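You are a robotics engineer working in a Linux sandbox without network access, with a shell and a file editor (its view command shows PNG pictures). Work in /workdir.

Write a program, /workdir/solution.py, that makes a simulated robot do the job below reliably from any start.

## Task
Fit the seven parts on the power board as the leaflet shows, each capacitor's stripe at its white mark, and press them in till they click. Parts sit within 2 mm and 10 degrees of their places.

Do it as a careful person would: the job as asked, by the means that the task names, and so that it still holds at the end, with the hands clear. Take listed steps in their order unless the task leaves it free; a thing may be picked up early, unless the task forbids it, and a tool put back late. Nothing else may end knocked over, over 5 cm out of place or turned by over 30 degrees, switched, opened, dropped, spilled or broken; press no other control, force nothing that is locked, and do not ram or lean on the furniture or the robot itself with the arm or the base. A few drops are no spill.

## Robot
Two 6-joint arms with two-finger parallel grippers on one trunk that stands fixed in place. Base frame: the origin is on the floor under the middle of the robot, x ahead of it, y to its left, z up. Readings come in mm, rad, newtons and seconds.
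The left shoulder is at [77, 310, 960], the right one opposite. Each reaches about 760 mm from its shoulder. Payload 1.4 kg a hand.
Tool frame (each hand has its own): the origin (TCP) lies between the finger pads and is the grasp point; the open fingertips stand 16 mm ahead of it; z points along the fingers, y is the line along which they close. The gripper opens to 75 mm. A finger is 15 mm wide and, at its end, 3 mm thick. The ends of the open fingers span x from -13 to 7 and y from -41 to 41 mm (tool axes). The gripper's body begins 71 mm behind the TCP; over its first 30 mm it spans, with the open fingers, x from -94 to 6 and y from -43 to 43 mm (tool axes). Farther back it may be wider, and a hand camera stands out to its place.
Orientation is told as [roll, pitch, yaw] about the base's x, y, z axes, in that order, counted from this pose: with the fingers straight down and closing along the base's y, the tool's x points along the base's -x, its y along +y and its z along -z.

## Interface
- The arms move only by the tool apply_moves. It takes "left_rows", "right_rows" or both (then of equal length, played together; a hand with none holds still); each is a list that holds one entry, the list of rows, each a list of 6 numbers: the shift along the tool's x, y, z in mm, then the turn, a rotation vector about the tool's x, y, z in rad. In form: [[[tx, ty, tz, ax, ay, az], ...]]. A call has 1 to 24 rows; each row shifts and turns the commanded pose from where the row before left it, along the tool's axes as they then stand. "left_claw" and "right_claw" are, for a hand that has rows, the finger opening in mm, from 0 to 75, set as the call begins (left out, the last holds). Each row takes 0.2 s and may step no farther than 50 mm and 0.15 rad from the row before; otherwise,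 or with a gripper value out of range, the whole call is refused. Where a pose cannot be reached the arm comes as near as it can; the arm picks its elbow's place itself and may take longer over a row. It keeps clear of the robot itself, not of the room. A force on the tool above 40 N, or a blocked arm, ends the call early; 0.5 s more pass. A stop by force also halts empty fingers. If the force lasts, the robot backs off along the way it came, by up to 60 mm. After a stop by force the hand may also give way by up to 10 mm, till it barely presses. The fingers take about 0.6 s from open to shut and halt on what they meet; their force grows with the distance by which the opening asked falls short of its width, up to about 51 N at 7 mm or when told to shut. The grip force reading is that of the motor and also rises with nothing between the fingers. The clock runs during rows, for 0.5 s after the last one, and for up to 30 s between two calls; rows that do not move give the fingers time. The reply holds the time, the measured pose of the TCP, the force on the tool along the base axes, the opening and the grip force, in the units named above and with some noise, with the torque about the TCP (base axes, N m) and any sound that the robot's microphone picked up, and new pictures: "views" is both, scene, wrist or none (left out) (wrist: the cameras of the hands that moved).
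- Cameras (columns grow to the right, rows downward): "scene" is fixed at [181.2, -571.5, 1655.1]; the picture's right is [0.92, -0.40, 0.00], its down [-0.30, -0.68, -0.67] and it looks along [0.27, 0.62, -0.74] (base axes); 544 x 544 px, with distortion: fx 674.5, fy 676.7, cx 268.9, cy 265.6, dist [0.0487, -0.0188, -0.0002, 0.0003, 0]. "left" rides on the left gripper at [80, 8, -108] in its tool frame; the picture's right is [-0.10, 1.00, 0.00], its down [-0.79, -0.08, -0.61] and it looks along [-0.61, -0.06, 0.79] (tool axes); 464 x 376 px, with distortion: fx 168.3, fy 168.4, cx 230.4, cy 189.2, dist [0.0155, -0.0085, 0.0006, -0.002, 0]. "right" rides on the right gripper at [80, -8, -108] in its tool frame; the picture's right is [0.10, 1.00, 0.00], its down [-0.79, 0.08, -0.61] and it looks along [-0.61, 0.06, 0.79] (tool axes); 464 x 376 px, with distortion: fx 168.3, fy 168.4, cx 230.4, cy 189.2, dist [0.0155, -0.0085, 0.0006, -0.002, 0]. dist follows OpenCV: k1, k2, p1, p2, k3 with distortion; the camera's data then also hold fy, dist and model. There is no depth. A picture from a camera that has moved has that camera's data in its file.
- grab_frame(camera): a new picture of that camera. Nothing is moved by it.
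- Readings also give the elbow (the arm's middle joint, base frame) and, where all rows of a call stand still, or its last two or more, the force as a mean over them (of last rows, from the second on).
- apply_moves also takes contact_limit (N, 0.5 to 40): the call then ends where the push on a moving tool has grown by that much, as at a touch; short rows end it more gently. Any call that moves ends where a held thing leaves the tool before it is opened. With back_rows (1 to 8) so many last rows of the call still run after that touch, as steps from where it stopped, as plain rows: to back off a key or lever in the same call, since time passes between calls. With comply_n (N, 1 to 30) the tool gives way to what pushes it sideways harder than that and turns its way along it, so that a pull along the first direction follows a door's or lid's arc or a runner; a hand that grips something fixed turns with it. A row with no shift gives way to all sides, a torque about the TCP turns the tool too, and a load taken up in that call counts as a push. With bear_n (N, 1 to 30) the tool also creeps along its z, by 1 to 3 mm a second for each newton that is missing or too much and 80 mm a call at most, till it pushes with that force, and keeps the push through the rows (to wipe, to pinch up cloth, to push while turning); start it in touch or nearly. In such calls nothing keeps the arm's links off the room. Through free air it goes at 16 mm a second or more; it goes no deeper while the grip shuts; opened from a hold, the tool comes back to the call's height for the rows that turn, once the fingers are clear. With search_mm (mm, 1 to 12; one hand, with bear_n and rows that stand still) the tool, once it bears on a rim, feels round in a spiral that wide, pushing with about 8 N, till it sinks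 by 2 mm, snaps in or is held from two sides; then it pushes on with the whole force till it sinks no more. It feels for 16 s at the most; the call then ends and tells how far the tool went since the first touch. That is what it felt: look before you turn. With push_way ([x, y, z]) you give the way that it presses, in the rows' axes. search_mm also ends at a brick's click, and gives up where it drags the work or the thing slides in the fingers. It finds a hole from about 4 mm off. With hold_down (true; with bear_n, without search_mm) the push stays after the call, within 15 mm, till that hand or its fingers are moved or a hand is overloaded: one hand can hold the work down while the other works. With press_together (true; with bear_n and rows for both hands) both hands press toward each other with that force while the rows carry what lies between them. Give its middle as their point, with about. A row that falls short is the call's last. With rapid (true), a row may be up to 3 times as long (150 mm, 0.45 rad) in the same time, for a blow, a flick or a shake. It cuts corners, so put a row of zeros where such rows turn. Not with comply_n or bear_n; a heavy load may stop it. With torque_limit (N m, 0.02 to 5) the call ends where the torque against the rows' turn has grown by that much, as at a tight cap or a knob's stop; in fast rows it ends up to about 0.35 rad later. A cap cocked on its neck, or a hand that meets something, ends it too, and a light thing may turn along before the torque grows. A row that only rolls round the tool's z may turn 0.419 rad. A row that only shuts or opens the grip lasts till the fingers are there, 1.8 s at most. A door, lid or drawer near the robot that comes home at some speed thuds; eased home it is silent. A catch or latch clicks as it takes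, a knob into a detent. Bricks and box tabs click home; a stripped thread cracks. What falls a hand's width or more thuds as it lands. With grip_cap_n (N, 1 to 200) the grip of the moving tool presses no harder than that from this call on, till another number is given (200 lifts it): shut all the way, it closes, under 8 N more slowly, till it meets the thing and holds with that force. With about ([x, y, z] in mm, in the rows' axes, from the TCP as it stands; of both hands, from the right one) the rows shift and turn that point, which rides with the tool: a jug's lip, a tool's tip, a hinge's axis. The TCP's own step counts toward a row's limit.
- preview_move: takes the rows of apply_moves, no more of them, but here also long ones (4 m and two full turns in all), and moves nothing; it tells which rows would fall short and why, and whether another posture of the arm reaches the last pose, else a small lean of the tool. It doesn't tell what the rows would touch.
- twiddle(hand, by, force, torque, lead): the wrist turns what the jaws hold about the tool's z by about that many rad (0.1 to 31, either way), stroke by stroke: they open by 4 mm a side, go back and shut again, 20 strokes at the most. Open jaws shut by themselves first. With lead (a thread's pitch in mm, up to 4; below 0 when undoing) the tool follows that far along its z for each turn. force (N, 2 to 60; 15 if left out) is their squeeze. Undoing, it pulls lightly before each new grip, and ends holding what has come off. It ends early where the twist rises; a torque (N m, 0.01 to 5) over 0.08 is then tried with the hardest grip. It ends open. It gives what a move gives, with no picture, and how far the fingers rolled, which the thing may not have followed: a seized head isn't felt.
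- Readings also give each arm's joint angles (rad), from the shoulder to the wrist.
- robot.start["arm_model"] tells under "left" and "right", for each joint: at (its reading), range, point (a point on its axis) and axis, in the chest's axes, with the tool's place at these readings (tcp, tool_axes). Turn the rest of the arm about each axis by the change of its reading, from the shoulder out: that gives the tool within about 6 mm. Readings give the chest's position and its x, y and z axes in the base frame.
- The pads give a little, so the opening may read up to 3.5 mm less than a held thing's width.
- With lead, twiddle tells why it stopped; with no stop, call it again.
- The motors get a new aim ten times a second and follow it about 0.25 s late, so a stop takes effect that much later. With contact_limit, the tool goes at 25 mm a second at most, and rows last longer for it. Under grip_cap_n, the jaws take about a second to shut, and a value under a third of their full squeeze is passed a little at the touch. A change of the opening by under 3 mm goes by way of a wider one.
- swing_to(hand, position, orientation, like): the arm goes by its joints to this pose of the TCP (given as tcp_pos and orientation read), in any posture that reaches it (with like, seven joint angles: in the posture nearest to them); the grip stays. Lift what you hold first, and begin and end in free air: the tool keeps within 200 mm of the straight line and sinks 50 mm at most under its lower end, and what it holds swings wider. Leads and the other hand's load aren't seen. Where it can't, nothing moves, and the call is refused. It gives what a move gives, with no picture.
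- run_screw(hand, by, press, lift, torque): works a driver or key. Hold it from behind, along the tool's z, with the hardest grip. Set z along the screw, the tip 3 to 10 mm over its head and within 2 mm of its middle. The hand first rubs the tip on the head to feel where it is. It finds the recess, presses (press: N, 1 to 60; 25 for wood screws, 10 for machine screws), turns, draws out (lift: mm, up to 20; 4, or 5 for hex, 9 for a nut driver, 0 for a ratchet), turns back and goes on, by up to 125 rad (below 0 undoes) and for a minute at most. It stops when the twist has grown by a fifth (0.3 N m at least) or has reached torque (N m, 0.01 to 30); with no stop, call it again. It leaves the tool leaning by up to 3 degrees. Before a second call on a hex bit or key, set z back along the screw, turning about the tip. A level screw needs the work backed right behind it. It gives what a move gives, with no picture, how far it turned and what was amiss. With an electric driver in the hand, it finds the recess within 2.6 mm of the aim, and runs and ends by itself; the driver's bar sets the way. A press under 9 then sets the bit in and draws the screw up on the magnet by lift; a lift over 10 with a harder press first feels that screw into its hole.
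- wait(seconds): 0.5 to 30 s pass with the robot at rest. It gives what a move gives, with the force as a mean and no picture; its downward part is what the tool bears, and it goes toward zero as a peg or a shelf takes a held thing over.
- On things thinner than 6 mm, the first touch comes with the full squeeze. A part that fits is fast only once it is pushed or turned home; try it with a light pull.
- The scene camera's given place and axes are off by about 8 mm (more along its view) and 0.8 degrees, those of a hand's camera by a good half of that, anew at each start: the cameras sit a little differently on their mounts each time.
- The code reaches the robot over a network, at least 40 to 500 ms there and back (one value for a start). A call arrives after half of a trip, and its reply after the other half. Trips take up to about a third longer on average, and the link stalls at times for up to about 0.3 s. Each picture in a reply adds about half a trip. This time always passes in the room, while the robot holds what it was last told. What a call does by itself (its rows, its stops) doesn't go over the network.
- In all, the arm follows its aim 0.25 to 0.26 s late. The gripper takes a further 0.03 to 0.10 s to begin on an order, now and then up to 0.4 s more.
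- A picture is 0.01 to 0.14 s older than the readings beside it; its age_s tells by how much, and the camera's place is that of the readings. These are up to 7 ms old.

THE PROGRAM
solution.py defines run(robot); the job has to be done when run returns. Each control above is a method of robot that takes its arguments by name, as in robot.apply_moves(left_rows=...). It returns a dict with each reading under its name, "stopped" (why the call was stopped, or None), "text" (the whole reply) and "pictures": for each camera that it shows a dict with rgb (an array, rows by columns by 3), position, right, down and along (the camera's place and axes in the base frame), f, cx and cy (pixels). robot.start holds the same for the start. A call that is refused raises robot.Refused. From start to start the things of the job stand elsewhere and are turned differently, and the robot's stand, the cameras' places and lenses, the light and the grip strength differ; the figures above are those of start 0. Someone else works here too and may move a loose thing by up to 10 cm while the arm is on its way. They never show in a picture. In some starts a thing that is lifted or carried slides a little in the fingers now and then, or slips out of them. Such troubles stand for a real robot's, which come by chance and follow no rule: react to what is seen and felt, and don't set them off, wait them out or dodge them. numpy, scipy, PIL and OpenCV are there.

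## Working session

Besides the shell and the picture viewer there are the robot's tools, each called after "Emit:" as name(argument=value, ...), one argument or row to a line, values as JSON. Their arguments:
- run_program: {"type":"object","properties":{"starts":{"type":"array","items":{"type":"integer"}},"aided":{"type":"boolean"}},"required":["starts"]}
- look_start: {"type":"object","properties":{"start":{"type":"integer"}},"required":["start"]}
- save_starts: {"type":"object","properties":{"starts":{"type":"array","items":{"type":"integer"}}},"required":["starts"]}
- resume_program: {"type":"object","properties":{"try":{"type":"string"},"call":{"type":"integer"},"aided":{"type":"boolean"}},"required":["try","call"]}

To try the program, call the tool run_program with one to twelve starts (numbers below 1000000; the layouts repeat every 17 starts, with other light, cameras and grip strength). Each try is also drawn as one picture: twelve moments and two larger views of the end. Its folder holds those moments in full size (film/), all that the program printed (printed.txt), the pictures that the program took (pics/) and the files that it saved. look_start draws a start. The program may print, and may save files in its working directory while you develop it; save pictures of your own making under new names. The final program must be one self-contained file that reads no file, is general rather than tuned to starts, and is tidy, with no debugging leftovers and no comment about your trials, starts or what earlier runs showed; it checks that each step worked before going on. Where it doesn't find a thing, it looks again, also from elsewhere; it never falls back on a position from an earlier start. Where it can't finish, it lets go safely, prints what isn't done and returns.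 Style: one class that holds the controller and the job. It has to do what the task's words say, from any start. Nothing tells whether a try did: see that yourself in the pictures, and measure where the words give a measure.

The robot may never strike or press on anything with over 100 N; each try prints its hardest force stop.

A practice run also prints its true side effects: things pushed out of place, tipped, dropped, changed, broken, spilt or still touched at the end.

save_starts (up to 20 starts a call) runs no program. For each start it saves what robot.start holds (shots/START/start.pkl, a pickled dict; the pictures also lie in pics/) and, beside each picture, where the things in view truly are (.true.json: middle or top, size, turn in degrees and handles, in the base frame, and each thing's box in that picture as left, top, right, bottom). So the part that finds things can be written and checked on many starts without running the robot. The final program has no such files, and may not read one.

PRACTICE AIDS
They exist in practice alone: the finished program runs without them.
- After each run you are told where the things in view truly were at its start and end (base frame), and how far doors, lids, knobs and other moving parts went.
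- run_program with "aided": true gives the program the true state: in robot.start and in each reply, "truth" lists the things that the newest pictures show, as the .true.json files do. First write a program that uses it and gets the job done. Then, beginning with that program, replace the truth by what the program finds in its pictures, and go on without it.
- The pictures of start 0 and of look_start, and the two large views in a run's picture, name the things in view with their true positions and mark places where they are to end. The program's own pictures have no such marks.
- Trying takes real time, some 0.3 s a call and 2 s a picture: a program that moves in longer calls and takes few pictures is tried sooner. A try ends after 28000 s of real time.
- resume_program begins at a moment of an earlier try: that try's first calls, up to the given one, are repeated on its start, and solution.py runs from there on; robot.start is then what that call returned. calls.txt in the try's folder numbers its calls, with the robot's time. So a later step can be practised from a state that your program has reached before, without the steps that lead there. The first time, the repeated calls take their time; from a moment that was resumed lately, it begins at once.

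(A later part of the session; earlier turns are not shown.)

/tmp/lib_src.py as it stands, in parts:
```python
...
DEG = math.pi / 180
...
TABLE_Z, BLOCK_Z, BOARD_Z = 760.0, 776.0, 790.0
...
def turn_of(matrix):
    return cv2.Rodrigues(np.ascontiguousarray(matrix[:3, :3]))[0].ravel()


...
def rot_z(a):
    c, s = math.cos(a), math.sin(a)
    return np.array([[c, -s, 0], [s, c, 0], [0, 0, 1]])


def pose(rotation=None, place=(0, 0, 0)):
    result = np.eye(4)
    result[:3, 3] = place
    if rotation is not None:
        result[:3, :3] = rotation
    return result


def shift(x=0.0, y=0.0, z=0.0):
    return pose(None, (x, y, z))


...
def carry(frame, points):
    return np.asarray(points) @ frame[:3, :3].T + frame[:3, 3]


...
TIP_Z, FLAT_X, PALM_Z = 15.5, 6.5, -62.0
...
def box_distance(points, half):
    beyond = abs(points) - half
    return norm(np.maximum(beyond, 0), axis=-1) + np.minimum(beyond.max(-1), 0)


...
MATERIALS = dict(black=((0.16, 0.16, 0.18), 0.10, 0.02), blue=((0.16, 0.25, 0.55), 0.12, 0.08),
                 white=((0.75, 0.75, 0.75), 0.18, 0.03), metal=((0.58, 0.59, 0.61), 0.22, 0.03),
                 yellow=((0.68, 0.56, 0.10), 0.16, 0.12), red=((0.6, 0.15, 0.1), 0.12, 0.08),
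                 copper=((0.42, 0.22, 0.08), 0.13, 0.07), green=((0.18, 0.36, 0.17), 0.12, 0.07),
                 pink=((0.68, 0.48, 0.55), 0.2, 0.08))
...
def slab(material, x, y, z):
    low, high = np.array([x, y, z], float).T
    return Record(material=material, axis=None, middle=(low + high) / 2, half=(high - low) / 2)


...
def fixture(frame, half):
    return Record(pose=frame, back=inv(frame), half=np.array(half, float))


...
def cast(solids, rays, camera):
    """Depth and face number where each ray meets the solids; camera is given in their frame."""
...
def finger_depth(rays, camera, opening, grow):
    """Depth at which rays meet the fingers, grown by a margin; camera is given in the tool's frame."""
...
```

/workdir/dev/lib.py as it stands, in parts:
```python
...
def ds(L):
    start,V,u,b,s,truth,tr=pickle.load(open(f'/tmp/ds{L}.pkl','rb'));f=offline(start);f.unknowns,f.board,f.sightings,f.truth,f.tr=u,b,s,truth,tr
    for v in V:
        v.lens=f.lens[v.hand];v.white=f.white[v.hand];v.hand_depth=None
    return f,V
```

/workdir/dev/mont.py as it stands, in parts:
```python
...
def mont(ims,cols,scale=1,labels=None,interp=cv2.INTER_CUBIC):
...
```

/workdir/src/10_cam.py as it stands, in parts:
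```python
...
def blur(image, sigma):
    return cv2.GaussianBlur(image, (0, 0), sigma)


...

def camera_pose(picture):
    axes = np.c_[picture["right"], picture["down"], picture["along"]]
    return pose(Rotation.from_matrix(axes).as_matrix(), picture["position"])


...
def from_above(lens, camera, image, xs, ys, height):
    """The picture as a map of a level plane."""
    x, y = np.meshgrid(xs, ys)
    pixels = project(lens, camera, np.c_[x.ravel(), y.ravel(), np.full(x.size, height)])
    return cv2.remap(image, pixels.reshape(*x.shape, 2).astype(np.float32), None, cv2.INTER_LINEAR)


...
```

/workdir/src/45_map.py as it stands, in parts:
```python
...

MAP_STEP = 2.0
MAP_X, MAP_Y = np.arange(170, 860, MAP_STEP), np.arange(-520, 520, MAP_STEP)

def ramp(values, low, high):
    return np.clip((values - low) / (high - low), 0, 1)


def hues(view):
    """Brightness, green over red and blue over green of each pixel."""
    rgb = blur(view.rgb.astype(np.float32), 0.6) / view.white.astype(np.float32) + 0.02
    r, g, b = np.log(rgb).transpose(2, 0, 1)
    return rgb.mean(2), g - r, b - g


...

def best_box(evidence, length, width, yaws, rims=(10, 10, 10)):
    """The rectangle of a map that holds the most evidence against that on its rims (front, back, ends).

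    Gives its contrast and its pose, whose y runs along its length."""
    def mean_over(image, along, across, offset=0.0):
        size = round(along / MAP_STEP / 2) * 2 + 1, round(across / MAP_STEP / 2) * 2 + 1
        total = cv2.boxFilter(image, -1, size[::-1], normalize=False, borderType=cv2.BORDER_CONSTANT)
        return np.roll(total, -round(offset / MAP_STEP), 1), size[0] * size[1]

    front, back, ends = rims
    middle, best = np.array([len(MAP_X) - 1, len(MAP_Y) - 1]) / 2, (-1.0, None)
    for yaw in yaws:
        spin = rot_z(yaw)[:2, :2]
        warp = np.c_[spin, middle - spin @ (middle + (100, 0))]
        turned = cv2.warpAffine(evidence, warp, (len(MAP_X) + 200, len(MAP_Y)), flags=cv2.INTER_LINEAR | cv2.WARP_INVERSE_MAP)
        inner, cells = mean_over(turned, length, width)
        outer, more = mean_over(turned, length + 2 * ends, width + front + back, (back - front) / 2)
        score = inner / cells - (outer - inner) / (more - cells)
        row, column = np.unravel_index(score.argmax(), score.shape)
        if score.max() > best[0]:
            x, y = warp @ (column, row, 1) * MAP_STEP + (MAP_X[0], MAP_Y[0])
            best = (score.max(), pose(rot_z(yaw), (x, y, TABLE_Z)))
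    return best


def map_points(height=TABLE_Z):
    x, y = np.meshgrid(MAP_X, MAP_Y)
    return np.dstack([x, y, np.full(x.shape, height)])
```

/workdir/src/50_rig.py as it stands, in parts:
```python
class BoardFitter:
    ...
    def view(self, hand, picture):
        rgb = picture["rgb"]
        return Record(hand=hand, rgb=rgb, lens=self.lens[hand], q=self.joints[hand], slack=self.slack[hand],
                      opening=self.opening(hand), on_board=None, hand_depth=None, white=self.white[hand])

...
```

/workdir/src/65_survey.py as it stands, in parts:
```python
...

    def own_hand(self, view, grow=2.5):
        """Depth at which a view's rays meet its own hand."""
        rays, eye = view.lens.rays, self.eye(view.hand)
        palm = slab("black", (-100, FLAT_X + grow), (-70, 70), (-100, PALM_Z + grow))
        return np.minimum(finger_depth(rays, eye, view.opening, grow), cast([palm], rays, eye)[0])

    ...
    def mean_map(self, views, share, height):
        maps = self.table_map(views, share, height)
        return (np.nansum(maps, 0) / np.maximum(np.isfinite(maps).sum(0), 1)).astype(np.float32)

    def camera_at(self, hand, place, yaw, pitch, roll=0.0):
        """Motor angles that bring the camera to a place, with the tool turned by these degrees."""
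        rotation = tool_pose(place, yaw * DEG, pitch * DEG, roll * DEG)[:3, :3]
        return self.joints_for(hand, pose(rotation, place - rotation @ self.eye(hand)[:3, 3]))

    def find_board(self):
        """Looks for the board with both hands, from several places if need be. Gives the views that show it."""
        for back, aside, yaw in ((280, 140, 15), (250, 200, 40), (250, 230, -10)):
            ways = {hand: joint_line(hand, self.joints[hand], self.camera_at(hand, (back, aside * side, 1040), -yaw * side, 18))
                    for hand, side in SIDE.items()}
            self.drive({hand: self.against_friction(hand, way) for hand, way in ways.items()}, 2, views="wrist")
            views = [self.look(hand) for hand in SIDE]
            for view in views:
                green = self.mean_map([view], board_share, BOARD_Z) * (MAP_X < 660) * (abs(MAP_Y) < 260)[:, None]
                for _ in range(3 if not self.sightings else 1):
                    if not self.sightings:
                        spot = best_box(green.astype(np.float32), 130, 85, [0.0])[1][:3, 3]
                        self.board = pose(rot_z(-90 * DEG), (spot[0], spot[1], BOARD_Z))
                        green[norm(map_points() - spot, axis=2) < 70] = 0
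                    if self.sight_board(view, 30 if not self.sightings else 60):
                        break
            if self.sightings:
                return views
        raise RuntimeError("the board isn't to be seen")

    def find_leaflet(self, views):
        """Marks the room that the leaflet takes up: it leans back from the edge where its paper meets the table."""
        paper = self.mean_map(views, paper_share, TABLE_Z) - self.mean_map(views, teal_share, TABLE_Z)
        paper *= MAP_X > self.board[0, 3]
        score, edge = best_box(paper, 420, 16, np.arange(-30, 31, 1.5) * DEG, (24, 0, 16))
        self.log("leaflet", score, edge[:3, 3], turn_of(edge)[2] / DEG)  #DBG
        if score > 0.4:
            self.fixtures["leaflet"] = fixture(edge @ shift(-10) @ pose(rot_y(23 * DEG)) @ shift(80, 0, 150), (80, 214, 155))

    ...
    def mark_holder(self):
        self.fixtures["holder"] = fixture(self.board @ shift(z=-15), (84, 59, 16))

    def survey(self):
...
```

View /tmp/m.png

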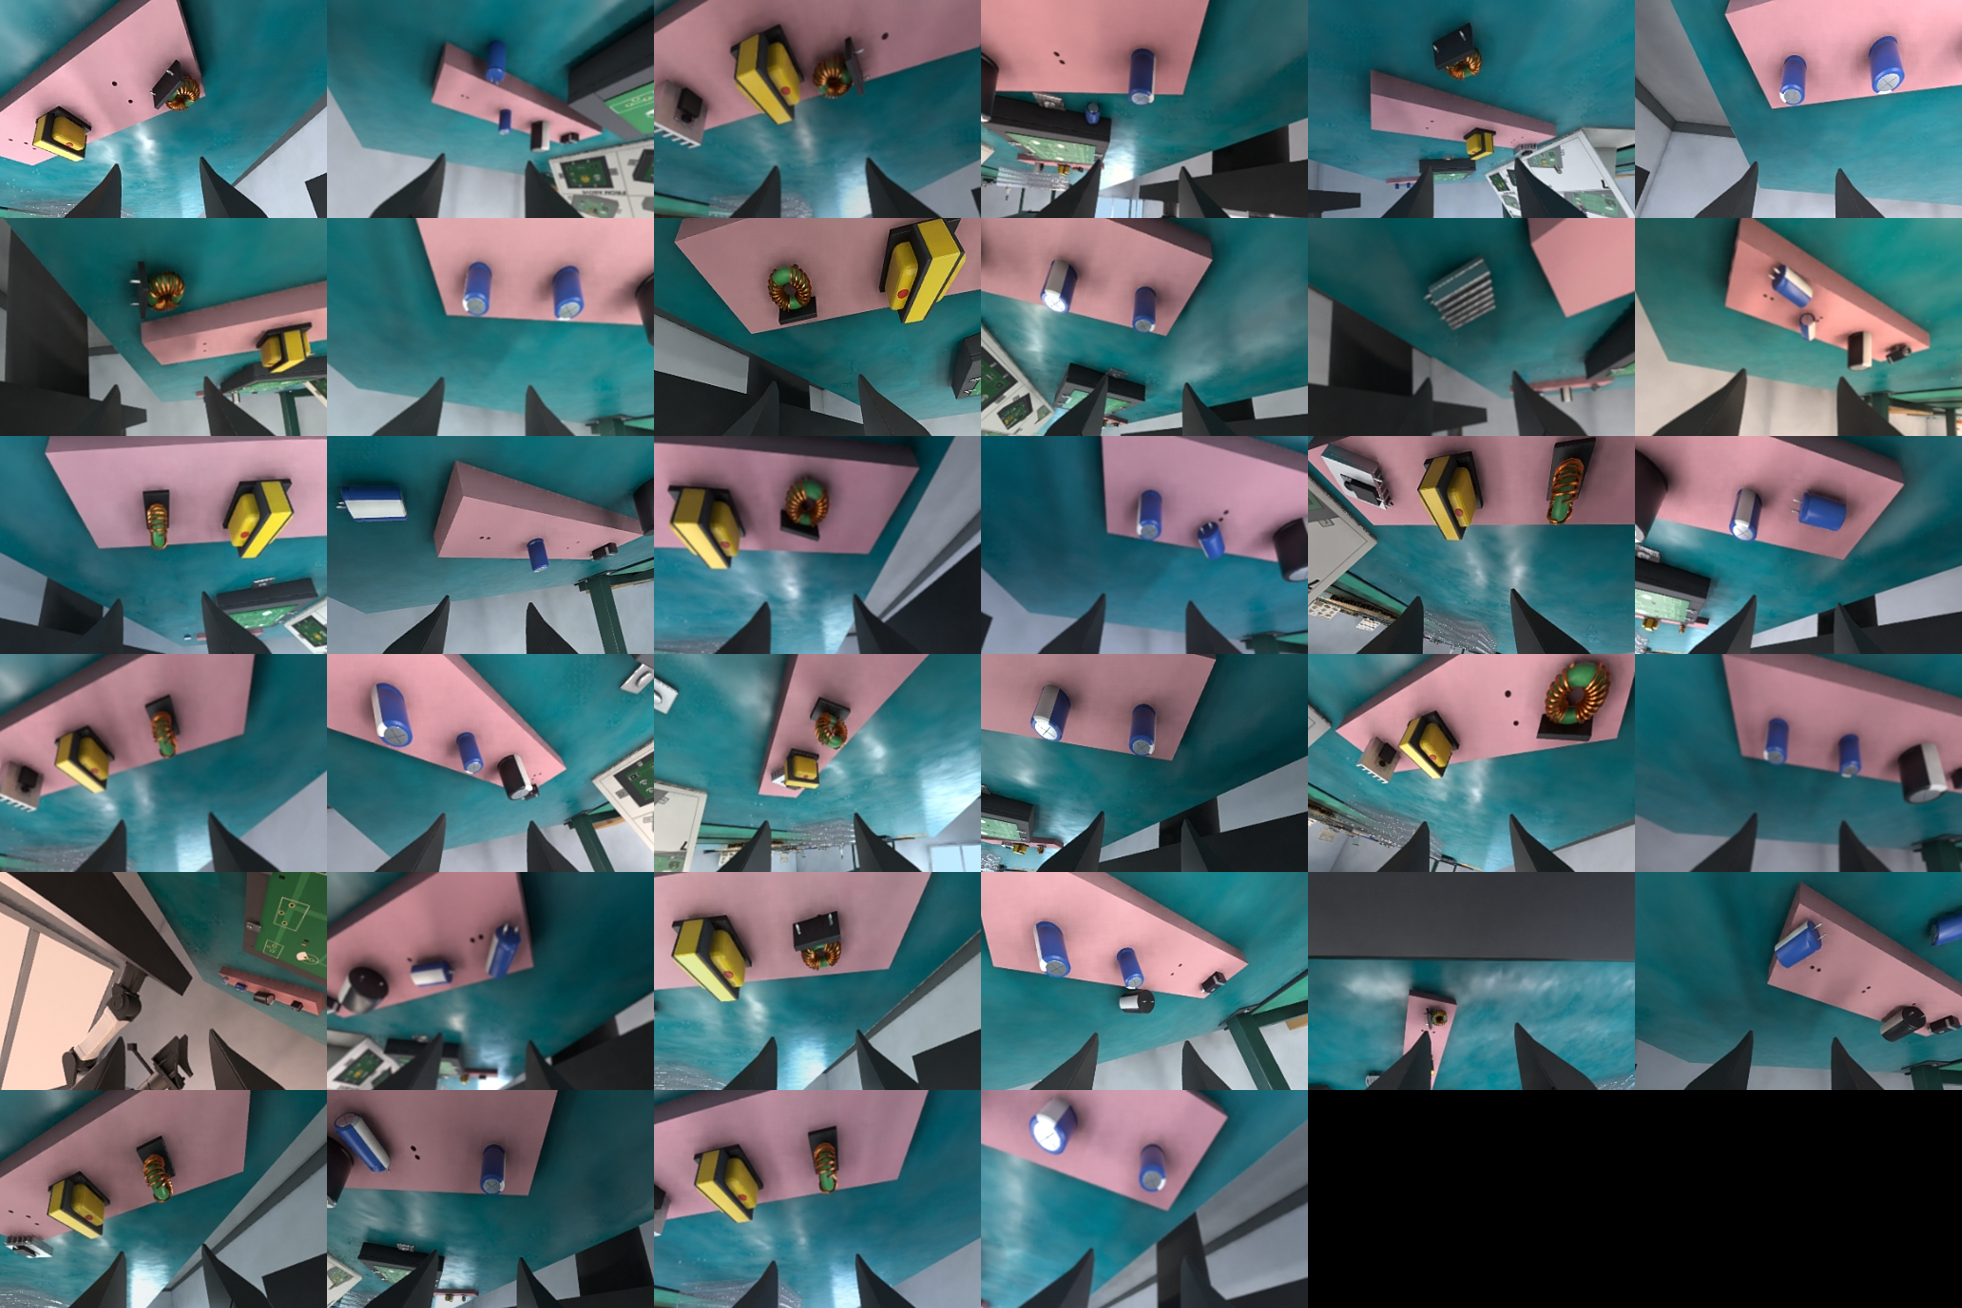

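```bash
cd /workdir; python3 - <<'E'
p='/workdir/src/45_map.py';s=open(p).read()
a=s.index("def hues");b=s.index("def best_box")
s=s[:a]+'''def white_of(rgb, usual):
    """The pixel values that white would have, judged by the pink of the blocks; usual if they aren't in view."""
    small = cv2.resize(rgb, None, fx=0.5, fy=0.5, interpolation=cv2.INTER_AREA)
    r, g, b = np.log(small + 4.0).transpose(2, 0, 1)
    pink = ((r + b) / 2 - g > 0.12) & (abs(r - b - 0.15) < 0.5) & (g > 4.1)
    pixels = small[cv2.erode(pink.astype(np.uint8), np.ones((3, 3))) > 0].astype(float)
    if len(pixels) < 40:
        return usual
    return np.median(pixels[pixels[:, 1] >= np.median(pixels[:, 1])], 0) / MATERIALS["pink"][0]


def hues(rgb):
    """Brightness, green over red and blue over green of each pixel of a balanced picture."""
    r, g, b = np.log(np.maximum(rgb, 0) + 0.02).transpose(2, 0, 1)
    return rgb.mean(2), g - r, b - g


def teal_share(rgb):
    light, green, blue = hues(rgb)
    return (ramp(green, 0.1, 0.2) * ramp(blue, -0.2, -0.1) * ramp(blue - 0.15 * green, 0.34, 0.24)
            * ramp(light, 0.05, 0.1))


def pink_share(rgb):
    light, green, blue = hues(rgb)
    return ramp(green, -0.12, -0.2) * ramp(blue, -0.08, 0.0) * ramp(blue, 0.45, 0.35) * ramp(light, 0.12, 0.2)


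def bare_share(rgb):
    return np.maximum(teal_share(rgb), pink_share(rgb))


def board_share(rgb):
    _, green, blue = hues(rgb)
    return ramp(green, 0.05, 0.15) * ramp(blue, -0.1, -0.2)


def paper_share(rgb):
    light, green, blue = hues(rgb)
    return ramp(light, 0.36, 0.48) * ramp(abs(green), 0.2, 0.12) * ramp(abs(blue), 0.25, 0.15)


def mean_seen(maps):
    return (np.nansum(maps, 0) / np.maximum(np.isfinite(maps).sum(0), 1)).astype(np.float32)


'''+s[b:]
open(p,'w').write(s)
p='/workdir/src/50_rig.py';s=open(p).read()
s=s.replace('''        rgb = picture["rgb"]
''','''        rgb = picture["rgb"]
        self.white[hand] = white_of(rgb, self.white[hand])
''')
open(p,'w').write(s)
p='/workdir/src/65_survey.py';s=open(p).read()
a=s.index("    def own_hand");b=s.index("    def camera_at")
s=s[:a]+'''    def own_hand(self, view, rays, grow=2.5):
        """Depth at which rays of a view meet its own hand."""
        eye = self.eye(view.hand)
        palm = slab("black", (-100, FLAT_X + grow), (-70, 70), (-100, PALM_Z + grow))
        return np.minimum(finger_depth(rays, eye, view.opening, grow), cast([palm], rays, eye)[0])

    def shows_fixtures(self, view, rays, names):
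        """Tells for rays of a view whether they meet one of these fixtures."""
        hit, camera = np.zeros(rays.shape[:2], bool), self.camera(view)
        for box in (self.fixtures[name] for name in names if name in self.fixtures):
            solid = slab("black", *np.c_[-box.half - 1.5, box.half + 1.5])
            hit |= cast([solid], rays, box.back @ camera)[1] >= 0
        return hit

    def table_maps(self, views, share, heights, hidden_by=()):
        """For each height and view, a map that tells the share of a colour there; nan where it isn't seen."""
        maps = []
        for view in views:
            rays = view.lens.rays[::2, ::2]
            hidden = (self.own_hand(view, rays) < np.inf) | self.shows_fixtures(view, rays, hidden_by)
            hidden = cv2.resize(hidden.astype(np.uint8), view.lens.size, interpolation=cv2.INTER_NEAREST)
            image = np.dstack([share(blur(balanced(view), 0.6)), np.float32(1 - hidden)])
            seen = [from_above(view.lens, self.camera(view), image, MAP_X, MAP_Y, height) for height in heights]
            maps.append([np.where(level[..., 1] > 0.99, level[..., 0], np.nan).astype(np.float16) for level in seen])
        return np.array(maps).swapaxes(0, 1)

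'''+s[b:]
s=s.replace("self.mean_map([view], board_share, BOARD_Z)","mean_seen(self.table_maps([view], board_share, [BOARD_Z])[0])")
a=s.index("        paper = self.mean_map");b=s.index("        self.log(\"leaflet\"")
s=s[:a]+'''        paper, teal = (mean_seen(self.table_maps(views, share, [TABLE_Z], HOLDER)[0]) for share in (paper_share, teal_share))
        evidence = (paper - np.minimum(4 * teal, 1)) * (MAP_X > self.board[0, 3])
        score, edge = best_box(evidence, 420, 16, np.arange(-30, 31, 1.5) * DEG, (24, 0, 16))
'''+s[b:]
s=s.replace('''        self.fixtures["holder"] = fixture(self.board @ shift(z=-15), (84, 59, 16))
''','''        self.fixtures["holder"] = fixture(self.board @ shift(z=-15), (84, 59, 15))
        self.fixtures["tabs"] = fixture(self.board @ shift(z=-27), (108, 13, 3))

    def find_blocks(self, views):
        pink, teal = (mean_seen(self.table_maps(views, share, [BLOCK_Z], HOLDER)[0]) for share in (pink_share, teal_share))
        evidence = np.minimum(2 * pink, 1) - np.minimum(3 * teal, 1)
        for name in BLOCKS:
            self.fixtures.pop(name, None)
            yaw = turn_of(best_box(evidence, 200, 56, np.arange(-180, 0, 8) * DEG)[1])[2]
            score, frame = best_box(evidence, 200, 56, yaw + np.arange(-5, 6) * DEG, (6, 6, 6))
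            self.log("block", score, frame[:3, 3], turn_of(frame)[2] / DEG)  #DBG
            if score > 0.5:
                self.fixtures[name] = fixture(frame @ shift(z=8), (28, 100, 8))
                evidence[box_distance(carry(inv(frame), map_points()), np.array([28, 100, 1])) < 6] = -1

    def find_spots(self, views):
        """Places on the table and on the blocks where something lies."""
        ground = map_points()
        away = {name: box_distance(carry(box.back, ground)[..., :2], box.half[:2]) for name, box in self.fixtures.items()}
        on_block = np.min([away[name] for name in BLOCKS if name in away] + [np.full(ground.shape[:2], 99.0)], 0) < 0
        low, high = self.table_maps(views, bare_share, [TABLE_Z + 6, BLOCK_Z + 5], HOLDER + ("leaflet",))
        taken = np.maximum(*((1 - mean_seen(maps)) * (np.isfinite(maps).sum(0) >= 2) * where
                             for maps, where in ((low, ~on_block), (high, True))))
        self.taken = taken  #DBG
        taken = blur(taken, 1.0)
        count, labels, stats, centres = cv2.connectedComponentsWithStats((taken > 0.7).astype(np.uint8))
        spots = []
        for number in range(1, count):
            area = stats[number, cv2.CC_STAT_AREA] * MAP_STEP ** 2
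            if 40 < area < 2500:
                inside = labels == number
                height = BLOCK_Z + 9 if on_block[inside].mean() > 0.4 else TABLE_Z + 8
                spots.append(Record(place=np.r_[ground[inside].mean(0)[:2], height], area=area))
        return spots
''')
open(p,'w').write(s)
p='/workdir/src/10_cam.py';s=open(p).read()
s=s.replace('''def camera_pose(''','''def balanced(view, crop=np.s_[:]):
    return view.rgb[crop] / view.white.astype(np.float32)


def camera_pose(''')
open(p,'w').write(s)
p='/workdir/src/45_map.py';s=open(p).read()
s=s.replace('''MAP_STEP = 2.0
''','''HOLDER, BLOCKS = ("holder", "tabs"), ("first block", "second block")
MAP_STEP = 2.0
''')
open(p,'w').write(s)
E
cd dev; sed -i 's/v.lens=f.lens\[v.hand\];v.white=f.white\[v.hand\];v.hand_depth=None/v.lens=f.lens[v.hand];v.white=f.white[v.hand]=white_of(v.rgb,f.white[v.hand])/' lib.py
cat > t28.py <<'E'
from lib import *
ims=[]
for L in range(17):
    f,V=ds(L);W=[v for v in V if v.tag!='close'];t=time.time();f.mark_holder();f.find_leaflet(W);f.find_blocks(W);S=f.find_spots(W);t=time.time()-t
    d=[]
    for n in BLOCKS:
        p=f.fixtures[n].pose;b=min((x for k,x in f.tr.items() if 'block' in k),key=lambda x:norm(p[:3,3]-x['centre']));d.append(np.r_[(p[:3,3]-b['centre'])[:2],(turn_of(p)[2]/DEG-b['yaw']+90)%180-90])
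    off=np.mean(d,0)[:2];l=f.tr['power board leaflet'];e=f.fixtures['leaflet'].pose@shift(-80,0,-150);R=rot_z((l['yaw']+90)*DEG)
    print(L,'%.1fs'%t,*d,'leaf',(R.T@(e[:3,3]-np.r_[off,0]-l['centre']))[:2],'spots',len(S),[int(min(norm(s.place[:2]-off-x['centre'][:2]) for s in S)) for x in f.truth],[int(s.area) for s in S])
    im=cv2.cvtColor((255*f.taken).astype(np.uint8),8)
    for s in S: cv2.circle(im,(int((s.place[0]-MAP_X[0])/2),int((s.place[1]-MAP_Y[0])/2)),14,(0,0,255),1)
    ims.append(im)
cv2.imwrite('/tmp/m.png',mont(ims,6,0.9,list(range(17))))
E
timeout 400 python3 t28.py
```

```text
0 12.7s [-0.14 12.04  3.  ] [-9.25 11.62  2.  ] leaf [-86.35   1.77] spots 10 [7, 5, 8, 8, 13, 10, 15] [1056, 488, 180, 444, 112, 184, 256, 1104, 416, 1388]
1 12.3s [-4.    3.37  1.  ] [-10.38   1.9    2.  ] leaf [-89.91   3.26] spots 9 [4, 1, 8, 3, 12, 5, 6] [468, 156, 312, 164, 344, 1480, 396, 72, 92]
2 15.6s [-5.44  2.42  1.  ] [-9.77  5.48 -1.  ] leaf [-90.6    0.28] spots 10 [71, 81, 3, 6, 7, 5, 7] [156, 104, 1296, 1376, 168, 252, 468, 864, 1132, 68]
3 13.8s [-9.98 -1.33  0.  ] [-7.15 -1.1  -1.  ] leaf [-92.27   0.37] spots 8 [2, 5, 1, 2, 12, 33, 9] [284, 88, 380, 112, 132, 1284, 300, 272]
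4 13.7s [-14.08   5.44  -0.  ] [-10.82   9.51   1.  ] leaf [-92.27  -0.65] spots 11 [14, 3, 7, 7, 9, 4, 16] [840, 200, 540, 132, 168, 816, 372, 52, 1320, 48, 436]
5 9.4s [-12.28   3.48   1.  ] [-8.04  3.44  1.  ] leaf [-91.1    5.37] spots 6 [49, 7, 6, 4, 15, 3, 3] [192, 124, 288, 476, 1460, 416]
6 13.4s [-15.07  -6.08  -1.  ] [-6.29 -4.15 -1.  ] leaf [-91.76  -0.55] spots 9 [4, 7, 2, 4, 12, 7, 5] [276, 260, 160, 128, 248, 360, 1368, 1280, 168]
7 13.4s [ 4.38 -0.42  1.  ] [ 4.25 -0.74 -0.  ] leaf [-91.82   2.75] spots 8 [3, 0, 2, 5, 15, 18, 11] [752, 316, 120, 460, 244, 1440, 420, 264]
8 11.3s [-2.99 -9.26 -2.  ] [-10.82  -7.33  -1.  ] leaf [-89.1   -4.48] spots 11 [1, 7, 5, 2, 15, 11, 2] [188, 524, 288, 76, 116, 320, 212, 636, 1340, 164, 1520]
9 12.1s [-1.45 -0.09 -1.  ] [-4.02  0.53  0.  ] leaf [-89.51  -0.18] spots 8 [6, 1, 2, 1, 5, 1, 7] [208, 396, 88, 92, 52, 972, 60, 44]
10 11.6s [-2.78  3.86  1.  ] [-10.32   4.02   1.  ] leaf [-93.23   2.46] spots 6 [4, 6, 5, 5, 54, 84, 9] [584, 776, 140, 152, 152, 320]
11 12.6s [ -1.74 -10.33  -1.  ] [-12.58 -12.58  -2.  ] leaf [-90.72  -1.33] spots 12 [5, 5, 2, 3, 10, 4, 16] [412, 108, 744, 356, 80, 64, 364, 996, 76, 192, 160, 156]
12 14.0s [-5.51 -2.4  -1.  ] [-10.76  -2.14  -2.  ] leaf [-91.5   0.4] spots 9 [1, 2, 2, 0, 13, 4, 6] [108, 328, 364, 632, 156, 380, 1304, 572, 264]
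13 12.8s [-0.2  -1.67 -1.  ] [-4.78 -0.92 -0.  ] leaf [-90.51   0.87] spots 11 [5, 2, 3, 3, 13, 11, 2] [232, 96, 1112, 288, 144, 108, 108, 436, 1476, 712, 568]
14 14.1s [2.9  1.62 1.  ] [4.79 3.29 1.  ] leaf [-91.77  -0.88] spots 9 [5, 2, 2, 1, 8, 3, 11] [44, 912, 276, 388, 364, 904, 72, 1224, 460]
15 15.0s [-2.87  0.56 -1.  ] [-0.68  3.22  0.  ] leaf [-91.22  -1.48] spots 7 [65, 2, 1, 4, 15, 8, 9] [152, 148, 352, 592, 216, 1692, 808]
16 14.5s [-7.15 -3.57  0.  ] [-6.66 -1.62 -1.  ] leaf [-90.07   2.17] spots 8 [1, 5, 3, 3, 15, 24, 1] [172, 168, 156, 264, 184, 1444, 52, 656]
```

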